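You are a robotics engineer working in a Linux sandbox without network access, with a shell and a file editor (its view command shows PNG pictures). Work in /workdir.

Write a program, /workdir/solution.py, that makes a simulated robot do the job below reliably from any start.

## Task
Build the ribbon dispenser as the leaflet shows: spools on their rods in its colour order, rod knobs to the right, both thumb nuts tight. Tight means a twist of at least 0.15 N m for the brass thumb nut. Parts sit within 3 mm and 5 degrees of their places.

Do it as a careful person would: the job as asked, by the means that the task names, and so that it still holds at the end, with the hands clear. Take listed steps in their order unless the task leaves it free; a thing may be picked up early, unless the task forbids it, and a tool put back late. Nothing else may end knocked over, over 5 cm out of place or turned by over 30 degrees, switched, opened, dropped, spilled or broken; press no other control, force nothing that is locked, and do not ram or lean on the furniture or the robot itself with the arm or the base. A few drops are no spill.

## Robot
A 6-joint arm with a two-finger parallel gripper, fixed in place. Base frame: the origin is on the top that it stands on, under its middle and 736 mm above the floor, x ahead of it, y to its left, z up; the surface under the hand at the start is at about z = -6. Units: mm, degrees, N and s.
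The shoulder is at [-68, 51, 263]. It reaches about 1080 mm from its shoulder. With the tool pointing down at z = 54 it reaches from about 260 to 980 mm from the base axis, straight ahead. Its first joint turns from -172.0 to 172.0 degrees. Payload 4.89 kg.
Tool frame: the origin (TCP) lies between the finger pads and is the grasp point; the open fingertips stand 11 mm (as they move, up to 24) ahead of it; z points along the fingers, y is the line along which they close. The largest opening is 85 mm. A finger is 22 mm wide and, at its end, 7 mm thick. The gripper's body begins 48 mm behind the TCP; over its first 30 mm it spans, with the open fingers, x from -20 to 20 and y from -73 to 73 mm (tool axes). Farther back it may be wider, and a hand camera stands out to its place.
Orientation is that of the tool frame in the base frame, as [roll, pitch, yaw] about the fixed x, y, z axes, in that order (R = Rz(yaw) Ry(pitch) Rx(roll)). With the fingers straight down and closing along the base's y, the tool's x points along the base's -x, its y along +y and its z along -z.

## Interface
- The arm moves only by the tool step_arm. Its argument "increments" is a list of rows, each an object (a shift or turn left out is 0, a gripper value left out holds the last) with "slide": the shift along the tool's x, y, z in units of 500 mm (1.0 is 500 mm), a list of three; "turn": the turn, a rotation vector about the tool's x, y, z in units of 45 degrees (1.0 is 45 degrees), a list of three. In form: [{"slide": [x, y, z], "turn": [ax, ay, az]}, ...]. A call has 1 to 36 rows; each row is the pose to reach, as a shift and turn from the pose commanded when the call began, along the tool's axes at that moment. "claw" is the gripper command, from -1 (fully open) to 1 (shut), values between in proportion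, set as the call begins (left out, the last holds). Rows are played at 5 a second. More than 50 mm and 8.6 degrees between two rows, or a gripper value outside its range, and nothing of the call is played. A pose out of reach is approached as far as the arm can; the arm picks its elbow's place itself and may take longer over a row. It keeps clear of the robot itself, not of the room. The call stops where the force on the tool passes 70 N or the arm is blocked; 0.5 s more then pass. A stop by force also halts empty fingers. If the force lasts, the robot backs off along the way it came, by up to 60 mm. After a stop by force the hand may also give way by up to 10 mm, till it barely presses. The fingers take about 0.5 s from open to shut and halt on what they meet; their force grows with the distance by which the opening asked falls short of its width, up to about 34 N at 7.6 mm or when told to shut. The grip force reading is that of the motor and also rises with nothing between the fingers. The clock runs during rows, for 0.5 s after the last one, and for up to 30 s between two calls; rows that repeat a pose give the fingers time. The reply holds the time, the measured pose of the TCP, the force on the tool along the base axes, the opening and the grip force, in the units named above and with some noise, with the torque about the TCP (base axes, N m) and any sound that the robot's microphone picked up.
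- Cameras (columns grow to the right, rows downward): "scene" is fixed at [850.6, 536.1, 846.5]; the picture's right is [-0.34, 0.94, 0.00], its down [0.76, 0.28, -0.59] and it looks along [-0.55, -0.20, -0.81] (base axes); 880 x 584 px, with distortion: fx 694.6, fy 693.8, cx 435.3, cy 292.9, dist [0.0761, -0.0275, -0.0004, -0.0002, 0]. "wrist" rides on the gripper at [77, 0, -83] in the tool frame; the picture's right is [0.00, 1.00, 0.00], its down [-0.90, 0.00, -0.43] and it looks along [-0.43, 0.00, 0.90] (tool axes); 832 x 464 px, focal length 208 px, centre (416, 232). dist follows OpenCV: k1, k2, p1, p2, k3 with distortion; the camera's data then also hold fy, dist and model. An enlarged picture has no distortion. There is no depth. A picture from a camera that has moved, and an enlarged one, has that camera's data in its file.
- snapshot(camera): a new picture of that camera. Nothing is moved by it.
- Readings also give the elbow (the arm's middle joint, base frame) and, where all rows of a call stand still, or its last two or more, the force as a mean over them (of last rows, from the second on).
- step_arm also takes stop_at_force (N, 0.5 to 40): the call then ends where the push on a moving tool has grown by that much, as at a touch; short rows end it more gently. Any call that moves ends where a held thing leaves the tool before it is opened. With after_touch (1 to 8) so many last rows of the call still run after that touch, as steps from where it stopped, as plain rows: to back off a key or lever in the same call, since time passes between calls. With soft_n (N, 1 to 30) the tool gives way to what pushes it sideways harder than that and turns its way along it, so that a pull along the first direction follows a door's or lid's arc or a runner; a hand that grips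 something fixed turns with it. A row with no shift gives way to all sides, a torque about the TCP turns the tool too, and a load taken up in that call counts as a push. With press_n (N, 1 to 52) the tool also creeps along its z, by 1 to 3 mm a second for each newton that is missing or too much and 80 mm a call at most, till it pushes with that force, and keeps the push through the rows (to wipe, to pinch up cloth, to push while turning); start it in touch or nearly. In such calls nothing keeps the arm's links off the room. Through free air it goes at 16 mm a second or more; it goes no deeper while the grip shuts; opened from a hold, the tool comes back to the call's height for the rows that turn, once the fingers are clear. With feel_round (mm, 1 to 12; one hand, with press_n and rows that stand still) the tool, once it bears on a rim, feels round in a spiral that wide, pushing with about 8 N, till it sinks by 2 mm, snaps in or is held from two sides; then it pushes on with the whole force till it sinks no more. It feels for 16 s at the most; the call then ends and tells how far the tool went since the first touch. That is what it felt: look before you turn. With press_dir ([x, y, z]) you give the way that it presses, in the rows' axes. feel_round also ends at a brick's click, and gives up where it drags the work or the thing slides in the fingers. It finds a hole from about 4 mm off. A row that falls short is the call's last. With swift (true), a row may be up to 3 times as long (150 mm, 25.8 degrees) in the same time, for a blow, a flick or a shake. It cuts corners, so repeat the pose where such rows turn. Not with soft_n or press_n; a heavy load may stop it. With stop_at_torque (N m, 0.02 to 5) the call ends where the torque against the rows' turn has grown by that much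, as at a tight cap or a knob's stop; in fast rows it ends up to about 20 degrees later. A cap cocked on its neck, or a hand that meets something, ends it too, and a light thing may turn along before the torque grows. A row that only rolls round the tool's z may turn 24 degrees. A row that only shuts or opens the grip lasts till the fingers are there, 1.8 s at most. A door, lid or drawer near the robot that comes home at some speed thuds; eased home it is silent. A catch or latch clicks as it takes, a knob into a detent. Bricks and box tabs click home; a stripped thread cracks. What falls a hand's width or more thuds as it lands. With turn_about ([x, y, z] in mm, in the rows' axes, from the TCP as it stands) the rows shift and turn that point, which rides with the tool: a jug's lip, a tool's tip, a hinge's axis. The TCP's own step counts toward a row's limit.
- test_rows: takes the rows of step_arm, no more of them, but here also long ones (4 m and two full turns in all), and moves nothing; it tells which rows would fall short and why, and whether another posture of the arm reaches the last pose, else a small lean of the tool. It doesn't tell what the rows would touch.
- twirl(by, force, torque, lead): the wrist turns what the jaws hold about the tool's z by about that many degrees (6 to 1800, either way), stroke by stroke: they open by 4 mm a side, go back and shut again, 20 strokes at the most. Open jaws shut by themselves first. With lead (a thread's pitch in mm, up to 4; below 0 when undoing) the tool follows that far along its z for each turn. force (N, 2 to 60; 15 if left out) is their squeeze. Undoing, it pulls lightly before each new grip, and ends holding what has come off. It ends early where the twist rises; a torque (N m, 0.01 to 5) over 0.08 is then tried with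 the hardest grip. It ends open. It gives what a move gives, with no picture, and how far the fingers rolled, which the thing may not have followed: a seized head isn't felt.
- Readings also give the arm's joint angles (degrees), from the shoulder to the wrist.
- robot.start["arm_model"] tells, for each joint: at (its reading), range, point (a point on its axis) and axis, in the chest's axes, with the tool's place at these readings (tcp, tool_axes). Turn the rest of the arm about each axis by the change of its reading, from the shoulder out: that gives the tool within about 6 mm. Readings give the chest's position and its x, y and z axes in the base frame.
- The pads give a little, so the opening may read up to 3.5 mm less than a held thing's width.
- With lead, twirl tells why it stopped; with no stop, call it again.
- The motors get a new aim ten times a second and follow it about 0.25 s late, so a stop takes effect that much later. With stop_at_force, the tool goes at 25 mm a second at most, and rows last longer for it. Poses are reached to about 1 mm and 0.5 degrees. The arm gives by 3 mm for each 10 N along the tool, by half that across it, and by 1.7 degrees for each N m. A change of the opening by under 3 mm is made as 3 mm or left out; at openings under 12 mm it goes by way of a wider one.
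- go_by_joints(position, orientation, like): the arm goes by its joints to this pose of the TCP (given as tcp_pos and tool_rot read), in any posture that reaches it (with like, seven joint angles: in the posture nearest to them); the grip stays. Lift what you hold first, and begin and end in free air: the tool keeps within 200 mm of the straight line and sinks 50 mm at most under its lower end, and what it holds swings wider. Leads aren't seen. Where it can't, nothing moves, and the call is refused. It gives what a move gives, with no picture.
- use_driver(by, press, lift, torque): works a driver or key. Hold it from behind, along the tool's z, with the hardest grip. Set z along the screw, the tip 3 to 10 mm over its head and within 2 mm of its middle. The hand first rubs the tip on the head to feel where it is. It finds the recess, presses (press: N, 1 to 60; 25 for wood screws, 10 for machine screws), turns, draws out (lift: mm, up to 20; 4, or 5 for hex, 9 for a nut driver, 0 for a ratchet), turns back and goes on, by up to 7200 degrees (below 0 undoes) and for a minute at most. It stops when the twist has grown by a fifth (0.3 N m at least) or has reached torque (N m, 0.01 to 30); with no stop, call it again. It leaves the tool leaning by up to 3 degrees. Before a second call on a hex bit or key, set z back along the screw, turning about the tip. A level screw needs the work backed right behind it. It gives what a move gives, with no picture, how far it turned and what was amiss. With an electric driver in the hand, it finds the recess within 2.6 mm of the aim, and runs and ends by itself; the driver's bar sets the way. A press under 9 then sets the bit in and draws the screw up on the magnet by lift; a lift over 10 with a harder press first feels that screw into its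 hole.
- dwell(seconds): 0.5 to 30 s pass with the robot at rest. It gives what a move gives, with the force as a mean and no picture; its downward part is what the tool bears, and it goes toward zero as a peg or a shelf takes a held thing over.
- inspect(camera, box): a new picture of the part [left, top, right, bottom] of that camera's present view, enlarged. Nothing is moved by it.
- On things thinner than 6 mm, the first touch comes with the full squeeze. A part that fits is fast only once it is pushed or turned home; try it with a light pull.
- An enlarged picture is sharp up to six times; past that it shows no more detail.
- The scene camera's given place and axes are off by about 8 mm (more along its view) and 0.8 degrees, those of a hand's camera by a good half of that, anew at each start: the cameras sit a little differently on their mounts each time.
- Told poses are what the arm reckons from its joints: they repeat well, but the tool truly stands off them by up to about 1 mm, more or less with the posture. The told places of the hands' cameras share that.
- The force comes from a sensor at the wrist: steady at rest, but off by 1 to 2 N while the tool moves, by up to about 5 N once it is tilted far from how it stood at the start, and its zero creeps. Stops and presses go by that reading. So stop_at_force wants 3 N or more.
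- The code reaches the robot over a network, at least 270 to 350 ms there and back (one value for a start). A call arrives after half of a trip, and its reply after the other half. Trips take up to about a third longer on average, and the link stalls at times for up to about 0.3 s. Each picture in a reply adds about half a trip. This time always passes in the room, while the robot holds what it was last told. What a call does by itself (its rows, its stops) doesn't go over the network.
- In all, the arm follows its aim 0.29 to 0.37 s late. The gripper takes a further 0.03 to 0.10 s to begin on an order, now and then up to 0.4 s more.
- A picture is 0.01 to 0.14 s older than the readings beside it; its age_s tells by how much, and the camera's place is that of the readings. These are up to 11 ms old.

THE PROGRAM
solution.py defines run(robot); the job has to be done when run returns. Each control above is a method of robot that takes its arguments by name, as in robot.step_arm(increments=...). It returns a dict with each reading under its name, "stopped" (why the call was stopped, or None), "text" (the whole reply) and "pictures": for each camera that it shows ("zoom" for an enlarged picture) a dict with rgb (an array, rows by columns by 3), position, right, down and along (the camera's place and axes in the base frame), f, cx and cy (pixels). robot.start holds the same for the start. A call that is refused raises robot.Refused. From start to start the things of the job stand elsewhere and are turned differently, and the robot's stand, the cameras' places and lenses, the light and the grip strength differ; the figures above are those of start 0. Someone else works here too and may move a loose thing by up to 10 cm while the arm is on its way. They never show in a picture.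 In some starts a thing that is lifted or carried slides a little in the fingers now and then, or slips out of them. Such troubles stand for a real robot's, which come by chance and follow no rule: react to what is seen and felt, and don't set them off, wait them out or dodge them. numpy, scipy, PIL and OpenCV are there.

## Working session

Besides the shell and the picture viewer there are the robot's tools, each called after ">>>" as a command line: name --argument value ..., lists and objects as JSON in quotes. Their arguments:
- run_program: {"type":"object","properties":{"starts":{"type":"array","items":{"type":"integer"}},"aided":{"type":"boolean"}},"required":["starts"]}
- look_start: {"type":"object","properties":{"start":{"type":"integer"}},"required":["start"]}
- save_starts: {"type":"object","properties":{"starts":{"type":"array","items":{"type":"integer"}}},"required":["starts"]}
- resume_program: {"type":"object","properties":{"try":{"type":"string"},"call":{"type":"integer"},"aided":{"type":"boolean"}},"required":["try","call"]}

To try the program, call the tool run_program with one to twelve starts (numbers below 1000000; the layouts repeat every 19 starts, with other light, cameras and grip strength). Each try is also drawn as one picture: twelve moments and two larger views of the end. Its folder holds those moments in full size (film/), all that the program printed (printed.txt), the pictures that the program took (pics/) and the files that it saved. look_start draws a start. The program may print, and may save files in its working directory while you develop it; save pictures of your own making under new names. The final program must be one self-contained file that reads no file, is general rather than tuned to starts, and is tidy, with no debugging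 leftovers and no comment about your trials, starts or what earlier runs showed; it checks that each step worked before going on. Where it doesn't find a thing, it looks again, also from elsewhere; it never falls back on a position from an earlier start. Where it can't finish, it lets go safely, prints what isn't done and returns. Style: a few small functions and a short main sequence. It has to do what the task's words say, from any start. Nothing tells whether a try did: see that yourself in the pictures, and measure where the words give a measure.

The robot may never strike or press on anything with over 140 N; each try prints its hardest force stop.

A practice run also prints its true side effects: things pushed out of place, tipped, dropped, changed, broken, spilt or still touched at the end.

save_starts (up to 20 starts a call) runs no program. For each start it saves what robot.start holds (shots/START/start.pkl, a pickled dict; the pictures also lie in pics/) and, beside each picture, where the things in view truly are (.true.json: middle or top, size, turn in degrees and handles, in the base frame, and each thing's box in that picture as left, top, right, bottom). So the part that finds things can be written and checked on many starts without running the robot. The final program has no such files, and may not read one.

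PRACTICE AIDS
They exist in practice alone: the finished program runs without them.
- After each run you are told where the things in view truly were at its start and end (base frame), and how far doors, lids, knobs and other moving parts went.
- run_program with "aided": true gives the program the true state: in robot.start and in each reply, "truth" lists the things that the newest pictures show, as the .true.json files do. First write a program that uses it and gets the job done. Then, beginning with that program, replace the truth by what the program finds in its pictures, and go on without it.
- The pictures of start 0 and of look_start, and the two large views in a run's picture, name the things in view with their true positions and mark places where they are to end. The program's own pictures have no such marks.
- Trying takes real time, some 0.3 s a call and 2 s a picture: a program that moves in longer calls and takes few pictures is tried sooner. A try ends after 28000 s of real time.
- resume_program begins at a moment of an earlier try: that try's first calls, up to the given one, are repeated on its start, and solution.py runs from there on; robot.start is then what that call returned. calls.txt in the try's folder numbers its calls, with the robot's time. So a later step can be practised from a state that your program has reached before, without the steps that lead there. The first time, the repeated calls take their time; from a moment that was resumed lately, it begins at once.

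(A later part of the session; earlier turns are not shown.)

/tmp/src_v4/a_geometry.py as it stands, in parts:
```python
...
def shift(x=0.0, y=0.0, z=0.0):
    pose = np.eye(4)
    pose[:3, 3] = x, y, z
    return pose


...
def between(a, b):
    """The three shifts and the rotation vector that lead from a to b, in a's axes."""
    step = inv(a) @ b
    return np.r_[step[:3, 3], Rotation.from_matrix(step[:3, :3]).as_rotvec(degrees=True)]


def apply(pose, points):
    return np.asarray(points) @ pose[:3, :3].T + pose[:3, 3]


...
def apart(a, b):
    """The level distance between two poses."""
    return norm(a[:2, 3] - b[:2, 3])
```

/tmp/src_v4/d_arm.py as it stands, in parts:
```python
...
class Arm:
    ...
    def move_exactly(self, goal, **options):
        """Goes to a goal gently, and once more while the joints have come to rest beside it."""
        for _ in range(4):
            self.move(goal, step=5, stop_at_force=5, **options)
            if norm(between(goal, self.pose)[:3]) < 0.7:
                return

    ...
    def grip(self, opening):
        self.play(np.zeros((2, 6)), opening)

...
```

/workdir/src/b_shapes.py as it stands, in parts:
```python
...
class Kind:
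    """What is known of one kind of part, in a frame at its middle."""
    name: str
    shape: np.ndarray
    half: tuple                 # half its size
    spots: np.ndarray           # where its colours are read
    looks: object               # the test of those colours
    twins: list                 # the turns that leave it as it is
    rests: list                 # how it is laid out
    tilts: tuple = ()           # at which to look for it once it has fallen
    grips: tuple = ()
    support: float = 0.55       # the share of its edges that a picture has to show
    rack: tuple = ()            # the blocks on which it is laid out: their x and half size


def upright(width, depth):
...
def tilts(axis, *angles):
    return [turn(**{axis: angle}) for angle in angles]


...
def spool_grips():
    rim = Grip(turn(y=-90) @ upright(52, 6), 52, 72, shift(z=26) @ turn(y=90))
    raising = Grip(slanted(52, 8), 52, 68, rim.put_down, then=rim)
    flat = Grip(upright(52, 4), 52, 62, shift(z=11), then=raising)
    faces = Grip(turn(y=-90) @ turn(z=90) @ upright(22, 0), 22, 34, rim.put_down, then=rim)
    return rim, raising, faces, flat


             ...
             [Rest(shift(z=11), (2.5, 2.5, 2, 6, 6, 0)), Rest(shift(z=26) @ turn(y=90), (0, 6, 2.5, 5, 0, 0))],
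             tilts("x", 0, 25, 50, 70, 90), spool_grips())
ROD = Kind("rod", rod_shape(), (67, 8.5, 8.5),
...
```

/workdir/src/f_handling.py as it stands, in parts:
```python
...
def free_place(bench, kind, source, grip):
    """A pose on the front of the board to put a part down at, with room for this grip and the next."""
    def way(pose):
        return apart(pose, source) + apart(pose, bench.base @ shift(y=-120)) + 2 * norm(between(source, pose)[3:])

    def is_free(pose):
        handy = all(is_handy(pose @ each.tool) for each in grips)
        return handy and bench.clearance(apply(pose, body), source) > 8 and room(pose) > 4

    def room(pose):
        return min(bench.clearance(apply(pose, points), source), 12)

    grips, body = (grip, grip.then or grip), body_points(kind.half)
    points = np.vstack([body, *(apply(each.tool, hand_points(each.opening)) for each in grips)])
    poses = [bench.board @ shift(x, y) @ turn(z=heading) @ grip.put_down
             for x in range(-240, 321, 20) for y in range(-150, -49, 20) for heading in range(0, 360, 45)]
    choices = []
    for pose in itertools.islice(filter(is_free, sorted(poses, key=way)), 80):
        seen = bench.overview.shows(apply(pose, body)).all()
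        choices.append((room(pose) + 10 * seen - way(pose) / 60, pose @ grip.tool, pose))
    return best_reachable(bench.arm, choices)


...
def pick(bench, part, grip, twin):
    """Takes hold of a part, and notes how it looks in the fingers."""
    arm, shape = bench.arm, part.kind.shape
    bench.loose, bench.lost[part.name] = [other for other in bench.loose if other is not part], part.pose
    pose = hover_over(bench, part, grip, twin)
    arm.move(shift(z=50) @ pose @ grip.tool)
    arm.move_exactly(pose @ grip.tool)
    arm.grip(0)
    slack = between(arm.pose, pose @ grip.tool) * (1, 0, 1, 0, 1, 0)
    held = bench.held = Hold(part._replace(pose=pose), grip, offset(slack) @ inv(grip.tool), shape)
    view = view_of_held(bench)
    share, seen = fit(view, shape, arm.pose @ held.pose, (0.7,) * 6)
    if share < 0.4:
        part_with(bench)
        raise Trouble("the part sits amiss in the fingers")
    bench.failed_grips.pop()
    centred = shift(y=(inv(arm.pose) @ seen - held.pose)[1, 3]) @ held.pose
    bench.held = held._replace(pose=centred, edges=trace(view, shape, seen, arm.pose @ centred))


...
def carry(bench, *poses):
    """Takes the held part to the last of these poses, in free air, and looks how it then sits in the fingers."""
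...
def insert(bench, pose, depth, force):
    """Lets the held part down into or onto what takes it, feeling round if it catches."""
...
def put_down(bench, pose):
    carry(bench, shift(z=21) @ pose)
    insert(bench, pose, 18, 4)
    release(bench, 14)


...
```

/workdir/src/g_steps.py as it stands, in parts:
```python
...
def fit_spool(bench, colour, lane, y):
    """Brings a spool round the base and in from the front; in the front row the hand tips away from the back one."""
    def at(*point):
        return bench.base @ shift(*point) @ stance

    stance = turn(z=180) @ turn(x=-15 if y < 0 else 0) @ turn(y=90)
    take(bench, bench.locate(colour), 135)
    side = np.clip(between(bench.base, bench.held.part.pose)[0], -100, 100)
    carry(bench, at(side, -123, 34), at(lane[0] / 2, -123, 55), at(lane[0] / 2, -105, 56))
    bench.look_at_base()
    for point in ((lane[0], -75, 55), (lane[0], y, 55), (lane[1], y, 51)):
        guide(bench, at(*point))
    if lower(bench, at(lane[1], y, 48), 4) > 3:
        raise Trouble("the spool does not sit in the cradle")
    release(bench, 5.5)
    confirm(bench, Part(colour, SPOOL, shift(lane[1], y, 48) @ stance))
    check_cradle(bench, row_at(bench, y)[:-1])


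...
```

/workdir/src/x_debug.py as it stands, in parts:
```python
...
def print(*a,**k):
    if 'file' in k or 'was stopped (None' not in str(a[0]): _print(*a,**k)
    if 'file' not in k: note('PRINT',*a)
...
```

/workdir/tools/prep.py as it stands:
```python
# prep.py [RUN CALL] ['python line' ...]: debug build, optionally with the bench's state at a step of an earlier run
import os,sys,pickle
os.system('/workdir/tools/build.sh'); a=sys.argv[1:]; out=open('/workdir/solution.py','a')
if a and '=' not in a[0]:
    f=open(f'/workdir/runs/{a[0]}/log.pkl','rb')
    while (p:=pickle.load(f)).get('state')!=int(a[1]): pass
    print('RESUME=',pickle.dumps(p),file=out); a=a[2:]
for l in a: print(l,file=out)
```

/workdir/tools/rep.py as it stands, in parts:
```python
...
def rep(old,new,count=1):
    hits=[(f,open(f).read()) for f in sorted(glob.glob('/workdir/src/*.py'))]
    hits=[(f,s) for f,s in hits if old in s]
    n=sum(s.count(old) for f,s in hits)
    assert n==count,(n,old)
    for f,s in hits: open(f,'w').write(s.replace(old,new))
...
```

```bash
cd /workdir && python3 - <<'E'
exec(open('tools/rep.py').read())
rep('todo','left',4)
rep('''    rack: tuple = ()            # the blocks on which it is laid out: their x and half size
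''','''    rack: tuple = ()            # the blocks on which it is laid out: their x and half size
    closure: float = 0.0        # the opening asked for to hold it; fingers that shut fully would fling a round part
''')
rep('''tilts("x", 0, 25, 50, 70, 90), spool_grips())''','''tilts("x", 0, 25, 50, 70, 90), spool_grips())''')
E
sed -i '/closure: float/d' src/b_shapes.py; python3 - <<'E'
exec(open('/workdir/tools/rep.py').read())
rep('''    rack: tuple = ()            # the blocks on which it is laid out: their x and half size
''','''    rack: tuple = ()            # the blocks on which it is laid out: their x and half size
    squeeze: float = 85.0       # how far past its width the fingers may shut; shut fully, they can fling a round part
''')
rep('''tilts("x", 0, 25, 50, 70, 90), spool_grips())''','''tilts("x", 0, 25, 50, 70, 90), spool_grips(), squeeze=5.0)''')
rep('''    arm.move_exactly(pose @ grip.tool)
    arm.grip(0)
''','''    arm.move_exactly(pose @ grip.tool)
    arm.grip(max(grip.width - part.kind.squeeze, 0))
''')
rep('''    carry(bench, shift(z=21) @ pose)
    insert(bench, pose, 18, 4)
''','''    depth = 18 if bench.held.part.kind.rack else 7
    carry(bench, shift(z=depth + 3) @ pose)
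    insert(bench, pose, depth, 4)
''')
rep('''    """A pose on the front of the board to put a part down at, with room for this grip and the next."""
    def way(pose):
        return apart(pose, source) + apart(pose, bench.base @ shift(y=-120)) + 2 * norm(between(source, pose)[3:])
''','''    """A pose to put a part down at: on the way, away from the board's edge, with room for this grip and the next."""
    def cost(pose):
        way = apart(pose, source) + apart(pose, bench.base @ shift(y=-120)) + 2 * norm(between(source, pose)[3:])
        ahead = apply(inv(bench.board) @ pose @ grip.tool, (0, 0, 90))
        return way + 1.5 * max(-110 - ahead[1], 0)
''')
rep('sorted(poses, key=way)','sorted(poses, key=cost)')
rep('- way(pose) / 60','- cost(pose) / 60')
rep("at(lane[0] / 2, -105, 56))","at(lane[0] / 2, -83, 56))")
E
cd /workdir; python3 tools/prep.py; python3 -c "print([x%19 for x in (5013,5025,5042,5061)])"
```

```text
1608 solution.py
[16, 9, 7, 7]
```

>>> run_program --starts '[4082,4103,5025]' --aided true

```text
start 4082: the program ran to its end; ended at 1313 s after 618 calls; force stops 0; side effects: none; picture: runs/055_start4082/film.png
truly, at the start (base frame, mm): green side panel middle [352.0, 179.0, 38.0], turned -1.0 degrees; green side panel middle [407.0, 178.0, 38.0], turned -1.0 degrees; spool rod middle [696.0, 163.0, 23.0], turned 179.0 degrees; spool rod middle [751.0, 162.0, 23.0], turned 179.0 degrees; pink ribbon spool middle [319.0, 60.0, 17.0], turned -1.0 degrees; red ribbon spool middle [784.0, 35.0, 17.0], turned -1.0 degrees; yellow ribbon spool middle [644.0, -61.0, 17.0], turned 25.0 degrees; teal ribbon spool middle [415.0, -84.0, 16.0], turned 92.0 degrees; purple ribbon spool middle [689.0, 37.0, 17.0],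 turned -1.0 degrees; blue ribbon spool middle [416.0, 26.0, 17.0], turned -157.0 degrees; guide bar middle [807.0, 165.0, 22.0], turned 89.0 degrees; brass thumb nut middle [535.0, -32.0, 13.0], turned 159.0 degrees; brass thumb nut middle [583.0, -35.0, 13.0], turned -1.0 degrees
truly, at the end (base frame, mm): green side panel middle [510.0, 134.0, 44.0], turned -1.0 degrees; green side panel middle [591.0, 132.0, 44.0], turned -2.0 degrees; spool rod middle [556.0, 163.0, 59.0], turned -91.0 degrees; spool rod middle [556.0, 103.0, 59.0], turned -92.0 degrees; pink ribbon spool middle [528.0, 104.0, 57.0], turned -91.0 degrees; red ribbon spool middle [550.0, 103.0, 57.0], turned 89.0 degrees; yellow ribbon spool middle [572.0, 103.0, 57.0], turned -91.0 degrees; teal ribbon spool middle [530.0, 164.0, 57.0], turned 89.0 degrees; purple ribbon spool middle [552.0, 163.0, 57.0], turned 89.0 degrees; blue ribbon spool middle [574.0, 163.0, 57.0], turned 89.0 degrees; guide bar middle [549.0, 46.0, 40.0], turned 179.0 degrees; brass thumb nut middle [499.0, 46.0, 52.0], turned 149.0 degrees; brass thumb nut middle [599.0, 44.0, 52.0], turned -17.0 degrees; dispenser base middle [551.0, 115.0, 31.0], turned -1.0 degrees; cream work board middle [550.0, 90.0, 11.0], turned -1.0 degrees; leaflet middle [572.0, 403.0, 133.0], turned 1.0 degrees
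yellow spool: the part is not in the fingers.
The dispenser is built.

start 4103: the program ran to its end; ended at 1271 s after 602 calls; force stops 0; side effects: none; picture: runs/055_start4103/film.png
truly, at the start (base frame, mm): green side panel middle [134.0, 352.0, 34.0], turned 40.0 degrees; green side panel middle [176.0, 388.0, 34.0], turned 40.0 degrees; spool rod middle [402.0, 568.0, 20.0], turned -140.0 degrees; spool rod middle [444.0, 604.0, 20.0], turned -140.0 degrees; pink ribbon spool middle [189.0, 242.0, 14.0], turned 40.0 degrees; red ribbon spool middle [552.0, 507.0, 14.0], turned 166.0 degrees; yellow ribbon spool middle [532.0, 402.0, 14.0], turned 40.0 degrees; teal ribbon spool middle [324.0, 223.0, 14.0], turned 35.0 degrees; purple ribbon spool middle [481.0, 470.0, 14.0], turned 40.0 degrees; blue ribbon spool middle [262.0, 290.0, 14.0], turned 177.0 degrees; guide bar middle [484.0, 643.0, 19.0], turned 130.0 degrees; brass thumb nut middle [387.0, 260.0, 10.0], turned 52.0 degrees; brass thumb nut middle [475.0, 356.0, 10.0], turned -73.0 degrees; cream work board middle [342.0, 417.0, 8.0], turned 40.0 degrees; dispenser base middle [325.0, 436.0, 28.0], turned 40.0 degrees
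truly, at the end (base frame, mm): green side panel middle [283.0, 423.0, 40.0], turned 40.0 degrees; green side panel middle [345.0, 475.0, 40.0], turned 40.0 degrees; spool rod middle [298.0, 476.0, 56.0], turned -50.0 degrees; spool rod middle [337.0, 430.0, 56.0], turned -50.0 degrees; pink ribbon spool middle [316.0, 412.0, 54.0], turned -50.0 degrees; red ribbon spool middle [333.0, 426.0, 54.0], turned 130.0 degrees; yellow ribbon spool middle [350.0, 441.0, 54.0], turned 130.0 degrees; teal ribbon spool middle [278.0, 458.0, 54.0], turned -50.0 degrees; purple ribbon spool middle [295.0, 473.0, 54.0], turned 130.0 degrees; blue ribbon spool middle [312.0, 487.0, 54.0], turned 130.0 degrees; guide bar middle [370.0, 382.0, 37.0], turned 40.0 degrees; brass thumb nut middle [409.0, 415.0, 49.0], turned 42.0 degrees; brass thumb nut middle [332.0, 350.0, 49.0], turned -84.0 degrees; dispenser base middle [325.0, 436.0, 28.0], turned 40.0 degrees; cream work board middle [342.0, 417.0, 8.0], turned 40.0 degrees; leaflet middle [150.0, 653.0, 129.0], turned 44.0 degrees
teal spool: the part is not where it was.
The dispenser is built.

start 5025: the program ran to its end; ended at 1266 s after 618 calls; force stops 0; side effects: none; picture: runs/055_start5025/film.png
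truly, at the start (base frame, mm): green side panel middle [66.0, 375.0, 30.0], turned 52.0 degrees; green side panel middle [100.0, 418.0, 30.0], turned 52.0 degrees; spool rod middle [286.0, 639.0, 15.0], turned -128.0 degrees; spool rod middle [321.0, 682.0, 15.0], turned -128.0 degrees; pink ribbon spool middle [141.0, 277.0, 9.0], turned 52.0 degrees; red ribbon spool middle [441.0, 632.0, 9.0], turned 52.0 degrees; yellow ribbon spool middle [446.0, 501.0, 9.0], turned 52.0 degrees; teal ribbon spool middle [299.0, 242.0, 8.0], turned -171.0 degrees; purple ribbon spool middle [383.0, 557.0, 9.0], turned 52.0 degrees; blue ribbon spool middle [176.0, 343.0, 9.0], turned 128.0 degrees; guide bar middle [352.0, 728.0, 15.0], turned 142.0 degrees; brass thumb nut middle [312.0, 398.0, 6.0], turned -21.0 degrees; brass thumb nut middle [376.0, 428.0, 6.0], turned 52.0 degrees
truly, at the end (base frame, mm): green side panel middle [198.0, 473.0, 36.0], turned 51.0 degrees; green side panel middle [248.0, 537.0, 36.0], turned 51.0 degrees; spool rod middle [202.0, 527.0, 51.0], turned -39.0 degrees; spool rod middle [250.0, 490.0, 51.0], turned -39.0 degrees; pink ribbon spool middle [233.0, 469.0, 50.0], turned 141.0 degrees; red ribbon spool middle [247.0, 487.0, 50.0], turned 141.0 degrees; yellow ribbon spool middle [261.0, 504.0, 50.0], turned -39.0 degrees; teal ribbon spool middle [185.0, 506.0, 50.0], turned 141.0 degrees; purple ribbon spool middle [199.0, 524.0, 50.0], turned -39.0 degrees; blue ribbon spool middle [213.0, 541.0, 50.0], turned 141.0 degrees; guide bar middle [291.0, 452.0, 33.0], turned -128.0 degrees; brass thumb nut middle [260.0, 411.0, 45.0], turned -2.0 degrees; brass thumb nut middle [323.0, 490.0, 45.0], turned 44.0 degrees; dispenser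 base middle [237.0, 494.0, 23.0], turned 51.0 degrees; cream work board middle [256.0, 479.0, 3.0], turned 52.0 degrees; leaflet middle [33.0, 692.0, 125.0], turned 47.0 degrees
blue spool: the part is not where it was.
The dispenser is built.
```

```bash
cd /workdir && ls runs | tail -8 && for d in runs/055_*; do echo == $d; cat $d/printed.txt | tail -20; grep -n "PRINT" $d/debug.txt; done; python3 tools/ev.py runs/055_*
```

```text
050_start4103
051_start4082
052_start4082
053_start4082
054_start4082
055_start4082
055_start4103
055_start5025
== runs/055_start4082
yellow spool: the part is not in the fingers.
The dispenser is built.
320:PRINT yellow spool: the part is not in the fingers.
601:PRINT The dispenser is built.
== runs/055_start4103
teal spool: the part is not where it was.
The dispenser is built.
63:PRINT teal spool: the part is not where it was.
585:PRINT The dispenser is built.
== runs/055_start5025
blue spool: the part is not where it was.
The dispenser is built.
142:PRINT blue spool: the part is not where it was.
601:PRINT The dispenser is built.
055_start4082 pan -0.8/1.6 pan -0.8/1.2 rod -0.8/1.4 rod 0.2/1.1 pin 0.7/1.8 red -0.8/1.4 yel -2.3/2.7!! tea 1.6/2.4 pur 0.2/1.1 blu -1.3/2.0 bar -0.8/1.4 nut -0.8/0.9 nut -0.8/0.9  rods 1.1,-1.6,-0.9 1.6,-1.3,0.0 1.4,-1.,-0.5 1.7,-1.2,-0.0->[-0.4, 0.3] spools [1.6, -1.3, 1.4, -1.6] | tight 0.31 0.33 | min misfit 0.68 | feel 3
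055_start4103 pan -0.0/0.5 pan -0.1/0.5 rod 0.0/1.0 rod 0.3/0.8 pin 1.2/1.3 red -0.3/0.6 yel -1.1/1.5 tea 1.6/1.7 pur 0.8/1.1 blu -0.7/0.9 bar -0.2/0.6 nut 0.8/1.0 nut 0.1/0.6  rods 1.3,-1.5,-0.4 1.,-1.7,0.1 1.3,-0.9,0.1 1.,-1.8,0.0->[0.1, 0.2] spools [1.3, -0.8, 0.9, -1.8] | tight 0.30 0.33 | min misfit 0.71 | feel 2
055_start5025 pan -0.4/0.6 pan -0.2/1.6 rod -1.4/1.7 rod 0.1/0.4 pin 1.6/1.7 red 0.9/1.3 yel -0.6/1.0 tea 0.1/1.1 pur -0.6/1.6 blu -2.1/2.5 bar 1.3/2.2 nut -0.0/0.5 nut 1.0/1.3  rods 1.6,-1.2,-0.3 1.7,-1.,0.2 2.,-0.4,0.5 0.9,-1.5,-0.7 1.7,-1.1,0.1->[-1.9, 0.1] spools [0.8, -1.3, 1.7, -1.0] | tight 0.32 0.33 | min misfit 0.66 | feel 1
```

```bash
cd /workdir && wc -l src/*.py && cat src/f_handling.py
```

```text
   67 src/a_geometry.py
  290 src/b_shapes.py
  281 src/c_vision.py
  146 src/d_arm.py
  178 src/e_bench.py
  260 src/f_handling.py
  258 src/g_steps.py
  128 src/x_debug.py
 1608 total


# ---------------------------------------------------------------- handling

# The part as it lay, the grip on it, its pose in the tool frame and its edges as the camera sees them.
Hold = namedtuple("Hold", "part grip pose edges")


def is_handy(tool):
    """Tells whether the arm's joints have some play left at a tool pose."""
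    return abs(heading_and_tilt(tool)[0] - homeward(tool)) < 160 and apart(uncramped(shift(z=-12) @ tool), tool) == 0


def best_reachable(arm, choices):
    """Of (merit, tool pose, choice) entries, the best choice that the arm reaches."""
    for _, tool, choice in best_first(entry for entry in choices if is_handy(entry[1]))[:80]:
        if arm.can_reach(shift(z=110) @ tool @ shift(z=-65), shift(z=-10) @ tool):
            return choice
    raise Trouble("there is no room for the hand")


def regrips(grip):
    return 1 + regrips(grip.then) if grip.then else 0


def choose_grip(bench, part, grips, heading):
    """The grip on a part that has room, is quick to use and lies near a heading, with the part's turn for it."""
    choices = []
    for rank, grip in enumerate(grips):
        hand = np.vstack([hand_points(grip.opening), hand_points(grip.width + 2)])
        effort = min(4 * rank, 4 + rank / 2) + 5 * regrips(grip)
        for twin in part.kind.twins:
            tool = part.pose @ twin @ grip.tool
            points = apply(tool, hand)
            if tool[2, 2] < -0.47 and points[:, 2].min() > bench.board[2, 3] - 1:
                room = bench.clearance(points, part.pose)
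                detour = abs(wrap(heading_and_tilt(tool)[0] - bearing(bench.base[:, 0]) - heading))
                failures = sum(norm(between(tool, earlier)) < 15 for earlier in bench.failed_grips)
                merit = min(4 * room, room + 6, 14) - effort - detour / 60 - 12 * abs(tool[2, 1]) - 8 * failures
                if room > -6:
                    choices.append((merit, tool, (grip, twin)))
    grip, twin = best_reachable(bench.arm, choices)
    bench.failed_grips.append(part.pose @ twin @ grip.tool)
    return grip, twin


def free_place(bench, kind, source, grip):
    """A pose to put a part down at: on the way, away from the board's edge, with room for this grip and the next."""
    def cost(pose):
        way = apart(pose, source) + apart(pose, bench.base @ shift(y=-120)) + 2 * norm(between(source, pose)[3:])
        ahead = apply(inv(bench.board) @ pose @ grip.tool, (0, 0, 90))
        return way + 1.5 * max(-110 - ahead[1], 0)

    def is_free(pose):
        handy = all(is_handy(pose @ each.tool) for each in grips)
        return handy and bench.clearance(apply(pose, body), source) > 8 and room(pose) > 4

    def room(pose):
        return min(bench.clearance(apply(pose, points), source), 12)

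    grips, body = (grip, grip.then or grip), body_points(kind.half)
    points = np.vstack([body, *(apply(each.tool, hand_points(each.opening)) for each in grips)])
    poses = [bench.board @ shift(x, y) @ turn(z=heading) @ grip.put_down
             for x in range(-240, 321, 20) for y in range(-150, -49, 20) for heading in range(0, 360, 45)]
    choices = []
    for pose in itertools.islice(filter(is_free, sorted(poses, key=cost)), 80):
        seen = bench.overview.shows(apply(pose, body)).all()
        choices.append((room(pose) + 10 * seen - cost(pose) / 60, pose @ grip.tool, pose))
    return best_reachable(bench.arm, choices)


def hover_over(bench, part, grip, twin):
    """Holds the open hand over a part; returns the part's pose, turned for the grip, as seen from there."""
    kind, pose, turned = part.kind, part.pose, part.pose @ twin
    bench.travel(shift(z=55) @ turned @ grip.tool, opening=grip.opening)
    for _ in range(4):
        share, seen = fit(bench.look(pose, np.add(kind.half, 25)), kind.shape, pose, part.play)
        if share < 0.55:
            break
        turned = min(squared(kind, seen) @ kind.twins, key=lambda new: norm(between(turned, new)[3:]))
        if apart(seen, pose) < 3:
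            return turned
        pose = seen
        bench.arm.move(shift(z=55) @ turned @ grip.tool)
    raise Trouble("the part is not where it was")


def pick(bench, part, grip, twin):
    """Takes hold of a part, and notes how it looks in the fingers."""
    arm, shape = bench.arm, part.kind.shape
    bench.loose, bench.lost[part.name] = [other for other in bench.loose if other is not part], part.pose
    pose = hover_over(bench, part, grip, twin)
    arm.move(shift(z=50) @ pose @ grip.tool)
    arm.move_exactly(pose @ grip.tool)
    arm.grip(max(grip.width - part.kind.squeeze, 0))
    slack = between(arm.pose, pose @ grip.tool) * (1, 0, 1, 0, 1, 0)
    held = bench.held = Hold(part._replace(pose=pose), grip, offset(slack) @ inv(grip.tool), shape)
    view = view_of_held(bench)
    share, seen = fit(view, shape, arm.pose @ held.pose, (0.7,) * 6)
    if share < 0.4:
        part_with(bench)
        raise Trouble("the part sits amiss in the fingers")
    bench.failed_grips.pop()
    centred = shift(y=(inv(arm.pose) @ seen - held.pose)[1, 3]) @ held.pose
    bench.held = held._replace(pose=centred, edges=trace(view, shape, seen, arm.pose @ centred))


def part_with(bench):
    """Notes that the held part no longer goes with the hand."""
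    if bench.held:
        bench.lost[bench.held.part.name], bench.held = bench.arm.pose @ bench.held.pose, None


def still_holding(bench):
    if bench.held and abs(bench.arm.opening - bench.held.grip.width) > 3.5:
        part_with(bench)
    return bench.held is not None


def view_of_held(bench):
    if not still_holding(bench):
        raise Trouble("the part is not in the fingers")
    return bench.arm.look(bench.arm.pose @ bench.held.pose, np.add(bench.held.part.kind.half, 15))


def look_at_held(bench):
    """Measures how far the part has slid in the fingers."""
    view, tool, held = view_of_held(bench), bench.arm.pose, bench.held
    shape = moved(held.edges, held.pose)
    share, pose = fit(view, shape, tool, (0, 0.3, 0, 0, 0, 0))
    slid_share, slid_pose = fit(view, shape, tool, (4, 0.3, 4, 0, 5, 0))
    if slid_share > share + 0.06:
        share, pose = slid_share, slid_pose
    if share < 0.45:
        raise Trouble("the part has slid too far in the fingers")
    bench.held = held._replace(pose=inv(tool) @ pose @ held.pose)


def low_route(bench, goals):
    """A straight way through goals, lifted no more than it takes for the hand and its load to clear things."""
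    load = apply(bench.held.pose, body_points(bench.held.part.kind.half))
    points = np.vstack([hand_points(bench.arm.opening), load])

    def is_clear(pose):
        placed = apply(pose, points)
        return min(bench.clearance(placed), placed[:, 2].min() - bench.board[2, 3]) > 6

    poses = [bench.arm.aim] + path_through((bench.arm.aim, *goals), 15)
    lifts = [next((z for z in range(0, 150, 4) if is_clear(shift(z=z) @ pose)), 150) for pose in poses]
    lifts = [min(max(lifts[:index + 3]), max(lifts[max(index - 2, 0):])) for index in range(len(lifts))]
    route = [shift(z=z) @ pose for z, pose in zip(lifts, poses)]
    return [route[0], *route, route[-1], goals[-1]]


def carry(bench, *poses):
    """Takes the held part to the last of these poses, in free air, and looks how it then sits in the fingers."""
    route = low_route(bench, [pose @ inv(bench.held.pose) for pose in poses])
    if bench.arm.can_reach(*route):
        bench.arm.move(*route, step=16)
    else:
        bench.travel(route[-1], step=25)
    look_at_held(bench)


def guide(bench, pose):
    """Takes the held part a short way, gently."""
    bench.arm.move_exactly(pose @ inv(bench.held.pose))


def height_over(bench, pose):
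    if not still_holding(bench):
        raise Trouble("the part is not in the fingers")
    return (bench.arm.pose @ bench.held.pose - pose)[2, 3]


def lower(bench, pose, force):
    """Lowers the held part till it touches; tells how far it then is above a pose."""
    if not bench.arm.go(shift(z=-5 - force / 2) @ pose @ inv(bench.held.pose), step=2, stop_at_force=force):
        raise Trouble("nothing is felt under the part")
    return height_over(bench, pose)


def insert(bench, pose, depth, force):
    """Lets the held part down into or onto what takes it, feeling round if it catches."""
    arm = bench.arm
    guide(bench, shift(z=depth + 3) @ pose)
    if lower(bench, pose, force) > 2.5:
        arm.play(np.zeros((2, 6)), press_n=force, feel_round=3, press_dir=(-arm.aim[2, :3]).tolist())
        arm.aim = arm.pose
        if height_over(bench, pose) > 2.5:
            raise Trouble("the part does not go in")


def release(bench, spread=8):
    """Opens the fingers a little and draws them back."""
    arm = bench.arm
    arm.grip(min(arm.opening + spread, 85))
    part_with(bench)
    arm.move(arm.aim @ shift(z=-60), step=12)


def put_down(bench, pose):
    depth = 18 if bench.held.part.kind.rack else 7
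    carry(bench, shift(z=depth + 3) @ pose)
    insert(bench, pose, depth, 4)
    release(bench, 14)


def take(bench, part, heading):
    """Gets a part into a grip in which it can be fitted, putting it down in between if need be."""
    grip, twin = choose_grip(bench, part, part.kind.grips, heading)
    while grip.then:
        pose = free_place(bench, part.kind, part.pose @ twin, grip)
        pick(bench, part, grip, twin)
        put_down(bench, pose)
        level = 1 - abs(pose[2, :3])
        if level.min() > 0.02:
            raise Trouble("the part lay askew and has been laid flat")
        part = part._replace(pose=pose, play=np.r_[5 * level, 3 - 3 * level].round())
        grip, twin = choose_grip(bench, part, [grip.then], heading)
    pick(bench, part, grip, twin)


def misfit(bench, part):
    """How far the camera sees a part from its place, along the dispenser's axes; infinite if it is not seen."""
    pose, (shape, least) = bench.base @ part.pose, FITTED.get(part.kind, (part.kind.shape, 0.4))
    spread = np.r_[1 - 0.8 * abs(pose[2, :3]), 0.7, 0.7, 0.7] * part.play
    share, seen = fit(bench.look(pose, np.add(part.kind.half, 25)), shape, pose, spread)
    return (inv(bench.base) @ seen - part.pose)[:3, 3] if share > least else np.full(3, np.inf)


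def is_seated(bench, part, tolerance):
    """Tells whether a part is seen at its place, from here or else from above."""
    if norm(misfit(bench, part)) < tolerance:
        return True
    bench.travel(gaze(bench.base @ part.pose, 170, 10), opening=85)
    bench.look_at_base()
    return norm(misfit(bench, part)) < tolerance


def confirm(bench, part):
    """Counts a part as built if it is seen at its place."""
    bench.lost[part.name] = bench.base @ part.pose
    if not is_seated(bench, part, 3.5):
        raise Trouble(f"the {part.kind.name} does not sit at its place")
    bench.built.append(part)
    del bench.lost[part.name]


def let_go(bench):
    """Puts what the hand holds back where it lay, or else beside the base, and draws the hand back."""
    with suppress(Trouble):
        if still_holding(bench):
            kind, pose = bench.held.part.kind, bench.held.part.pose
            if bench.over_base(apply(pose, body_points(kind.half))):
                pose = free_place(bench, kind, pose, bench.held.grip)
            return put_down(bench, pose)
    with suppress(Trouble):
        if bench.arm.opening < 80:
            release(bench)
```

```bash
cd /workdir && cat src/g_steps.py
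```

```text
# ---------------------------------------------------------------- the leaflet's steps

ROWS = {47: ("teal", "purple", "blue"), -13: ("pink", "red", "yellow")}    # by y, from left to right
SPOOL_LANES = (-18, -24.5), (5, -1.5), (23, 22.5)                          # x on the way down and at rest
ROD_PATH = ((50, 56, 15), (39, 52.5, 15), (33, 51, 15), (27, 51.2, 15), (22, 52.3, 9), (12, 50.2, 8), (4, 51, 5.5),
            (-11, 50.2, 4.5), (-19, 51.2, 3), (-30, 54.3, 0), (-65.7, 54.3, 0))   # tip: x, z, slope
ROD_FEELERS = (0, -1.5), (0, 1.5), (0, -3), (0, 3), (1.5, -0.5), (-1.5, -0.5), (0, 4.5), (0, -4.5)  # y, z
END_PLAY = 3.8                                                             # between a centred row and a panel
THREAD_PITCH, HALF_STROKE, TIGHT = 1.0, 135.0, 0.15
TRIES = 10


def get_bearings(bench):
    if bench.base is None:
        bench.sight_base()
    bench.calibrate()
    for place in LOOKOUTS[2::-1]:
        bench.survey(bench.board @ shift(*place))
    bench.racks = [(bench.on_board(part.pose) @ shift(x), half) for part in bench.loose for x, half in part.kind.rack]


def fit_panel(bench, x):
    take(bench, bench.locate("panel"), 270)
    place = shift(x, 17, 37.5) @ turn(z=270 if bench.held.grip is PANEL.grips[0] else 90)
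    carry(bench, bench.base @ shift(z=22) @ place)
    bench.look_at_base()
    insert(bench, bench.base @ place, 14, 8)
    release(bench)
    confirm(bench, Part("panel", PANEL, place))


def row_at(bench, y):
    return [part for part in bench.built if part.pose[1, 3] == y]


def check_cradle(bench, spools):
    """Makes sure that spools still lie in their cradle; if one does not, takes out those that came after it."""
    for spool in spools:
        if not is_seated(bench, spool._replace(play=(1.5, 1.5, 3, 1, 1, 1)), 7):
            while (last := bench.built.pop()) is not spool:
                bench.lost[last.name] = bench.base @ last.pose
                take(bench, bench.locate(last.name), 180)
                let_go(bench)
            bench.lost[spool.name] = bench.base @ spool.pose
            raise Trouble(f"the {spool.name} spool has left its place")


def fit_spool(bench, colour, lane, y):
    """Brings a spool round the base and in from the front; in the front row the hand tips away from the back one."""
    def at(*point):
        return bench.base @ shift(*point) @ stance

    stance = turn(z=180) @ turn(x=-15 if y < 0 else 0) @ turn(y=90)
    take(bench, bench.locate(colour), 135)
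    side = np.clip(between(bench.base, bench.held.part.pose)[0], -100, 100)
    carry(bench, at(side, -123, 34), at(lane[0] / 2, -123, 55), at(lane[0] / 2, -83, 56))
    bench.look_at_base()
    for point in ((lane[0], -75, 55), (lane[0], y, 55), (lane[1], y, 51)):
        guide(bench, at(*point))
    if lower(bench, at(lane[1], y, 48), 4) > 3:
        raise Trouble("the spool does not sit in the cradle")
    release(bench, 5.5)
    confirm(bench, Part(colour, SPOOL, shift(lane[1], y, 48) @ stance))
    check_cradle(bench, row_at(bench, y)[:-1])


def progress(bench, pose, y):
    """How many points of its path through a row a rod at this pose has passed."""
    tip = apply(inv(bench.base) @ pose, (ROD.half[0], 0, 0))
    in_row = norm(tip[1:] - (y, 55)) < 14 and pose[:3, 0] @ bench.base[:3, 0] < -0.8
    return sum(x > tip[0] for x, *_ in ROD_PATH) if in_row else 0


def thread(bench, y):
    """Feeds the held rod through a row of spools; backs it out again if it finds no way."""
    def feed(index, feeler, force):
        x, z, slope = ROD_PATH[index]
        pose = bench.base @ shift(x, y + feeler[0], z + feeler[1]) @ turn(z=180) @ turn(y=slope) @ shift(-ROD.half[0])
        return not bench.arm.go(pose @ inv(bench.held.pose), step=3, stop_at_force=force)

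    reached = farthest = progress(bench, bench.arm.pose @ bench.held.pose, y) - 1
    feeler, feelers = (0, 0), list(ROD_FEELERS)
    while reached < len(ROD_PATH) - 1:
        if feed(reached + 1, feeler, 3.5):
            reached += 1
            if reached > farthest + 1:
                farthest, feelers = reached, list(ROD_FEELERS)
        elif not still_holding(bench):
            raise Trouble("the part is not in the fingers")
        elif feelers:
            feeler, reached = feelers.pop(0), max(reached - 1, 0)
            feed(reached, feeler, 6)
        else:
            for index in range(reached, -1, -1):
                feed(index, (0, 0), 10)
            raise Trouble("the rod catches")


def draw_rod(bench, rod, rod_error, spool_error):
    """Shifts a rod by its knob. If its spools are not off by as much, it first runs them against a panel."""
    arm, along, lead = bench.arm, bench.base[:3, 0], rod_error - spool_error
    arm.move_exactly(bench.base @ shift(rod_error) @ rod.pose @ ROD.grips[0].tool)
    arm.grip(0)
    if abs(lead) > 1.8:
        arm.nudge(along, -rod_error - np.copysign(END_PLAY, lead))
        arm.nudge(along, np.copysign(END_PLAY, lead))
    else:
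        arm.nudge(along, -spool_error)
    release(bench)


def centre_row(bench, y):
    """Draws a rod along till it and the spools that ride on it are all close to their places."""
    left, _, right, rod = row_at(bench, y)
    grip = ROD.grips[0]
    for distance in (60, 70, 80, 65, 75):
        bench.travel(bench.base @ rod.pose @ grip.tool @ shift(z=-distance), opening=grip.opening)
        bench.look_at_base()
        errors = np.array([misfit(bench, part)[0] for part in (rod, left, right)])
        if abs(errors).max() < 1.9:
            return
        if np.isfinite(errors).all():
            draw_rod(bench, rod, errors[0], errors[1:].mean())


def fit_rod(bench, y):
    """The rod drags the spools against the left panel; so it goes in a little too far and brings them back."""
    place, rod = shift(5, y, 53) @ turn(z=180), bench.locate("rod")
    if "rod" in bench.lost and not progress(bench, rod.pose, y):
        check_cradle(bench, row_at(bench, y))
    take(bench, rod, 180)
    if not progress(bench, bench.held.part.pose, y):
        carry(bench, bench.base @ shift(118, 0, 22) @ place @ turn(y=15))
        bench.look_at_base()
    thread(bench, y)
    bench.arm.go(shift(z=-1) @ bench.arm.aim, stop_at_force=3)
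    bench.arm.nudge(bench.base[:3, 0], END_PLAY)
    release(bench)
    bench.built[-3:] = [spool._replace(pose=shift(x, y, 51.5) @ turn(y=90))
                        for spool, x in zip(bench.built[-3:], (-23.5, 0, 23.5))]
    confirm(bench, Part("rod", ROD, place, (6, 1, 1.5, 1, 1, 1)))
    centre_row(bench, y)


def fit_bar(bench):
    place = shift(0, -70, 34.5) @ turn(z=180)
    take(bench, bench.locate("bar"), 180)
    carry(bench, bench.base @ shift(120, -60, 10) @ place)
    carry(bench, bench.base @ shift(z=28) @ place)
    bench.look_at_base()
    insert(bench, bench.base @ place, 20, 5)
    release(bench)
    confirm(bench, Part("bar", BAR, place))


def roll(arm, angle, step, sink=0.0, **options):
    """Turns the tool about its own z."""
    count = int(abs(angle) / step) + 1
    return arm.play(np.linspace(np.zeros(6), (0, 0, sink, 0, 0, angle), count + 1)[1:], **options)


def tighten(arm, zero):
    """Turns on by degrees till the twist is twice what counts as tight; returns the greatest twist."""
    twists = [0.0]
    while len(twists) < 18 and twists[-1] < 2 * TIGHT:
        roll(arm, 3, 5)
        twists.append(arm.reply["ft_torque"][2] - zero)
    return max(twists)


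def screw_down(arm):
    """Runs the held nut down in strokes with a light grip, then tightens it with a firm one."""
    home = homeward(arm.pose)
    start = shift(z=2) @ shift(*arm.pose[:3, 3]) @ pointing(home + HALF_STROKE)
    light_grip = np.interp(arm.reply["finger_force"], (20, 30), (19.5, 23.5))
    for count in range(14):
        before = heading_and_tilt(arm.aim)[0]
        stroke = max(before - home + HALF_STROKE, 0)
        seated = roll(arm, stroke, 15, THREAD_PITCH * stroke / 360, stop_at_torque=0.1) or count > 8
        after = heading_and_tilt(arm.aim)[0]
        start = shift(z=THREAD_PITCH * (after - before) / 360) @ start
        arm.grip(31)
        arm.move(shift(z=8) @ arm.aim)      # the open fingers have to pass over a panel's corner
        roll(arm, after - home - HALF_STROKE, 24)
        arm.move(shift(z=8) @ start, start)
        zero = arm.reply["ft_torque"][2]
        arm.grip(0 if seated else light_grip)
        if abs(arm.opening - NUT.grips[0].width) > 3.5:
            raise Trouble("the nut is not on its stud")
        if seated and tighten(arm, zero) > 1.35 * TIGHT:
            return
    raise Trouble("the nut does not get tight")


def fit_nut(bench, stud):
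    heading = homeward(bench.base @ stud) + HALF_STROKE - bearing(bench.base[:, 0])
    place = stud @ shift(z=46.5) @ turn(z=heading)
    take(bench, bench.locate("nut"), heading)
    if apart(bench.held.part.pose, bench.base @ stud) > 3:
        carry(bench, bench.base @ shift(z=20) @ place)
        bench.look_at_base()
        insert(bench, bench.base @ shift(z=6) @ place, 5, 4)
    part_with(bench)
    screw_down(bench.arm)
    release(bench, 5.5)
    confirm(bench, Part("nut", NUT, place))


def steps():
    yield "right panel", fit_panel, (40.5,)
    yield "left panel", fit_panel, (-40.5,)
    for y, colours in ROWS.items():
        for colour, lane in zip(colours, SPOOL_LANES):
            yield f"{colour} spool", fit_spool, (colour, lane, y)
        yield f"rod of the {colours[0]} spool's row", fit_rod, (y,)
    yield "guide bar", fit_bar, ()
    yield "left nut", fit_nut, (STUDS[0],)
    yield "right nut", fit_nut, (STUDS[1],)


def build(bench):
    """Works through the steps, beginning one anew if it goes wrong; returns the titles of those left."""
    tries = Counter()
    while (left := list(steps())[len(bench.built):]) and tries[left[0][0]] < TRIES:
        title, step, arguments = left[0]
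        tries[title] += 1
        try:
            if not bench.racks:
                get_bearings(bench)
            step(bench, *arguments)
        except Trouble as trouble:
            print(f"{title}: {trouble}.")
            let_go(bench)
    return [title for title, *_ in left]


def inspect_work(bench):
    """Lifts the hand clear and looks at the dispenser; returns the titles of the parts that are not at their places."""
    doubtful = [(title, part) for (title, *_), part in zip(steps(), bench.built)]
    for lean, swing in ((15, 0), (15, 90), (15, -90)):
        with suppress(Trouble):
            if doubtful:
                bench.travel(gaze(bench.base @ shift(z=50), 220, lean, swing), opening=85)
                bench.look_at_base()
                doubtful = [(title, part) for title, part in doubtful if norm(misfit(bench, part)) > 3]
    return [title for title, _ in doubtful]


def run(robot):
    bench = Bench(robot)
    left = build(bench)
    for rod in (part for part in bench.built if part.kind is ROD):
        with suppress(Trouble):
            centre_row(bench, rod.pose[1, 3])
    left = inspect_work(bench) + left
    print("Not done: " + ", ".join(left) if left else "The dispenser is built.")
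```

```bash
cd /workdir && sed -n 300,325p runs/055_start4082/debug.txt | cut -c1-220; echo; sed -n 52,66p runs/055_start4103/debug.txt | cut -c1-220; echo; sed -n 128,145p runs/055_start5025/debug.txt | cut -c1-220
```

```text
    #316 t674 pick<pick [ 101.3 -179.2   76.7] F [ 0.6 -1.1 -1.9] Tz 0.02 op 68.0 
    #317 t678 move_exactly<pick [ 101.3 -179.5   26.1] F [ 0.8 -0.8 -1.6] Tz 0.05 op 68.0 
    #318 t680 grip<pick [ 101.4 -179.6   26.3] F [ 0.9 -0.6 -1.6] Tz 0.06 op 50.7 
  FIT v83 pick<pick 1.00 [  97.4 -173.7   11.7] d [ 0.1 -0.5  0.1  0.1 -0.  -0. ] -true yellow rib [ 0.5 -0.1  0.9] tilt 0
    #321 t687 carry<put_down [ 109.8 -160.9   43. ] F [-1.8 -1.1 -1.3] Tz -0.04 op 50.7 
  FIT v84 look_at_held<carry 0.99 [ 120.  -150.3   36. ] d [ 0.  -0.3  0.  -0.  -0.  -0. ] -true yellow rib [-0.4 -0.3  0.2] tilt 90
  FIT v84 look_at_held<carry 0.99 [ 120.  -150.3   36.2] d [-0.1 -0.3 -0.1 -0.  -0.3 -0. ] -true yellow rib [-0.4 -0.3  0.4] tilt 90
    #323 t689 move_exactly<guide [ 109.8 -160.9   43. ] F [-1.8 -1.1 -1.5] Tz -0.04 op 50.7 
    #324 t691 lower<insert [ 110.2 -160.6   32.9] F [-1.3 -0.8 -0.7] Tz -0.03 op 50.7 STOP
    #325 t693 grip<release [ 110.2 -160.6   32.9] F [-1.2 -0.9 -1.1] Tz -0.01 op 65.2 
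    #326 t696 release<put_down [  80.2 -190.5   75.5] F [-1.7 -0.8 -1.7] Tz -0.08 op 65.2 
  PICK yellow grip 0 [ 120.  -150.    40.5] [43.8 -0.   0.   0. ]
    #328 t703 travel<hover_over [ 117.3 -152.7  150.2] F [-1.  -0.8 -0.4] Tz 0.0 op 72.0 
    #329 t705 travel<hover_over [ 120.  -150.    95.3] F [ 0.1 -0.6  0.4] Tz 0.01 op 72.0 
  FIT v85 hover_over<pick 0.97 [ 122.8 -150.4   26. ] d [ 0.   2.3 -1.7  0.1  0.  -0. ] -true yellow rib [0.4 0.6 0.1] tilt 90
    #331 t708 pick<pick [ 122.8 -150.7   90.8] F [-0.3 -0.3  0.1] Tz 0.01 op 72.0 
    #332 t711 move_exactly<pick [ 123.1 -150.5   40.8] F [ 0.1 -0.1  0.4] Tz 0.0 op 72.0 
    #333 t714 grip<pick [ 123.1 -150.5   41.1] F [-0.5 -0.7  0.4] Tz 0.01 op 51.2 
  FIT v86 pick<pick 0.98 [ 122.8 -150.9   25.9] d [ 0.1 -0.1 -0.3  0.2 -0.3 -0. ] -true yellow rib [0.4 0.1 0.1] tilt 90
    #336 t723 carry<fit_spool [ 10.8 -87.7  73.9] F [-0.8 -5.   7. ] Tz -0.01 op 48.4 
PRINT yellow spool: the part is not in the fingers.
    #337 t725 grip<release [ 10.6 -87.3  73.8] F [ 0.  -1.8 -1. ] Tz 0.0 op 57.1 
    #338 t728 release<let_go [  10.3 -102.8  128.7] F [ 0.  -0.6 -1.3] Tz 0.01 op 57.1 
STEP fit_spool yellow -13 8 call 338
    #340 t731 travel<views_of [101.5 -99.5 241.7] F [ 0.  0. -1.] Tz 0.01 op 85.1 
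  SURVEY v87 nut[ -13 -148] nut[  35 -150]

    #62 t139 lower<insert [-40.6  16.7  78.3] F [-0.2 -0.7  0.2] Tz 0.01 op 8.1 STOP
    #63 t145 insert<fit_panel [-41.1  15.9  66.8] F [-0.2  1.8  1.7] Tz -0.08 op 8.1 STOP the tool went since the first touch: [0.1, -1.1, 0.0] stopped in row 2: it sank and bears again, or is held from two sides; the co
    #64 t147 grip<release [-41.1  15.9  66.8] F [-0.3  0.9  1. ] Tz -0.01 op 15.9 
    #65 t149 release<fit_panel [-41.5  16.  126.5] F [ 0.8 -0.1 -0.2] Tz -0.01 op 15.9 
  FIT v21 misfit<is_seated 0.84 [-40.5  16.1  37.7] d [ 0.9 -0.2  0.  -0.1 -0.1  0.6] -true green side [-0.1 -0.4  0.5] tilt 0
STEP fit_spool teal 47 2 call 65
    #68 t156 travel<views_of [ -53.3 -196.7  241.7] F [-0.4  0.8  0.1] Tz 0.02 op 85.3 
  SURVEY v22 teal[-138 -162] blue[-143  -68] nut[ -66 -174] pink[-229  -60]
  PICK teal grip 1 [-133.7 -166.5   26.2] [175.9   3.2  44.9   0. ]
    #72 t166 travel<hover_over [-133.5 -167.1   81. ] F [-1.1  1.2  0.4] Tz 0.02 op 68.4 
  FIT v23 hover_over<pick 0.16 [-143.7 -155.8   12.2] d [-8.  -0.8  0.2  0.2 -7.8  0. ] -true teal ribbo [ 50.  -25.6   0.9] tilt 0
PRINT teal spool: the part is not where it was.
    #74 t169 grip<release [-133.6 -167.    81. ] F [-1.   1.2  0.5] Tz 0.01 op 76.3 
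    #75 t171 release<let_go [-102.5 -196.3  123.7] F [-1.3  1.5  0.3] Tz 0.0 op 76.3 
STEP fit_spool teal 47 2 call 75

    #140 t315 move_exactly<guide [ 4.2 46.2 69.3] F [-0.5 -0.2 -0.2] Tz 0.0 op 51.5 
    #141 t317 move_exactly<guide [ 4.3 46.3 69.3] F [-0.7 -0.1 -0.3] Tz 0.0 op 51.5 
    #142 t318 move_exactly<guide [-2.2 47.2 66.2] F [ 0.  -0.2  0.1] Tz 0.0 op 51.5 
    #143 t320 lower<fit_spool [-2.3 47.2 62.7] F [ 0.1 -0.4  0.7] Tz 0.01 op 51.5 STOP
    #144 t322 grip<release [-2.3 47.2 62.6] F [ 0.1 -0.1  0. ] Tz 0.01 op 57.7 
    #145 t324 release<fit_spool [ -2.4  47.4 122.7] F [-0.3  0.4 -0.4] Tz -0.02 op 57.7 
  FIT v39 misfit<is_seated 1.00 [-3.4 46.7 48.3] d [-0.   0.1  1.8 -0.4  0.7 -0. ] -true purple rib [-1.7  0.3  0.7] tilt 90
  FIT v40 misfit<is_seated 0.97 [-24.9  46.6  48.3] d [-0.1  0.2  0.2 -0.1  0.5 -0. ] -true teal ribbo [-0.3  0.4  0.8] tilt 90
STEP fit_spool blue 47 4 call 145
    #149 t329 travel<views_of [-63.2 -49.3 241.7] F [ 0.1 -0.2 -0.6] Tz -0.02 op 85.1 
  SURVEY v41 blue[-156  -46] nut[ -29 -119] pink[-230  -60]
  PICK blue grip 1 [-151.6  -51.    25.8] [182.1  -1.7  45.    0. ]
    #153 t340 travel<hover_over [-151.7  -51.1   81.6] F [ 1.7 -1.6 -0.3] Tz 0.03 op 68.3 
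  FIT v42 hover_over<pick 0.21 [-162.7  -48.1   11.5] d [-6.2 -3.4 -0.1  1.8 -7.9 -0. ] -true pink ribbo [67.3 11.8  0.9] tilt 0
PRINT blue spool: the part is not where it was.
    #155 t342 grip<release [-151.7  -51.1   81.7] F [ 1.6 -1.7 -0.5] Tz 0.03 op 76.4 
    #156 t345 release<let_go [-123.9  -83.4  123.7] F [ 1.6 -1.2 -0.9] Tz 0.03 op 76.4 
STEP fit_spool blue 47 4 call 156
```

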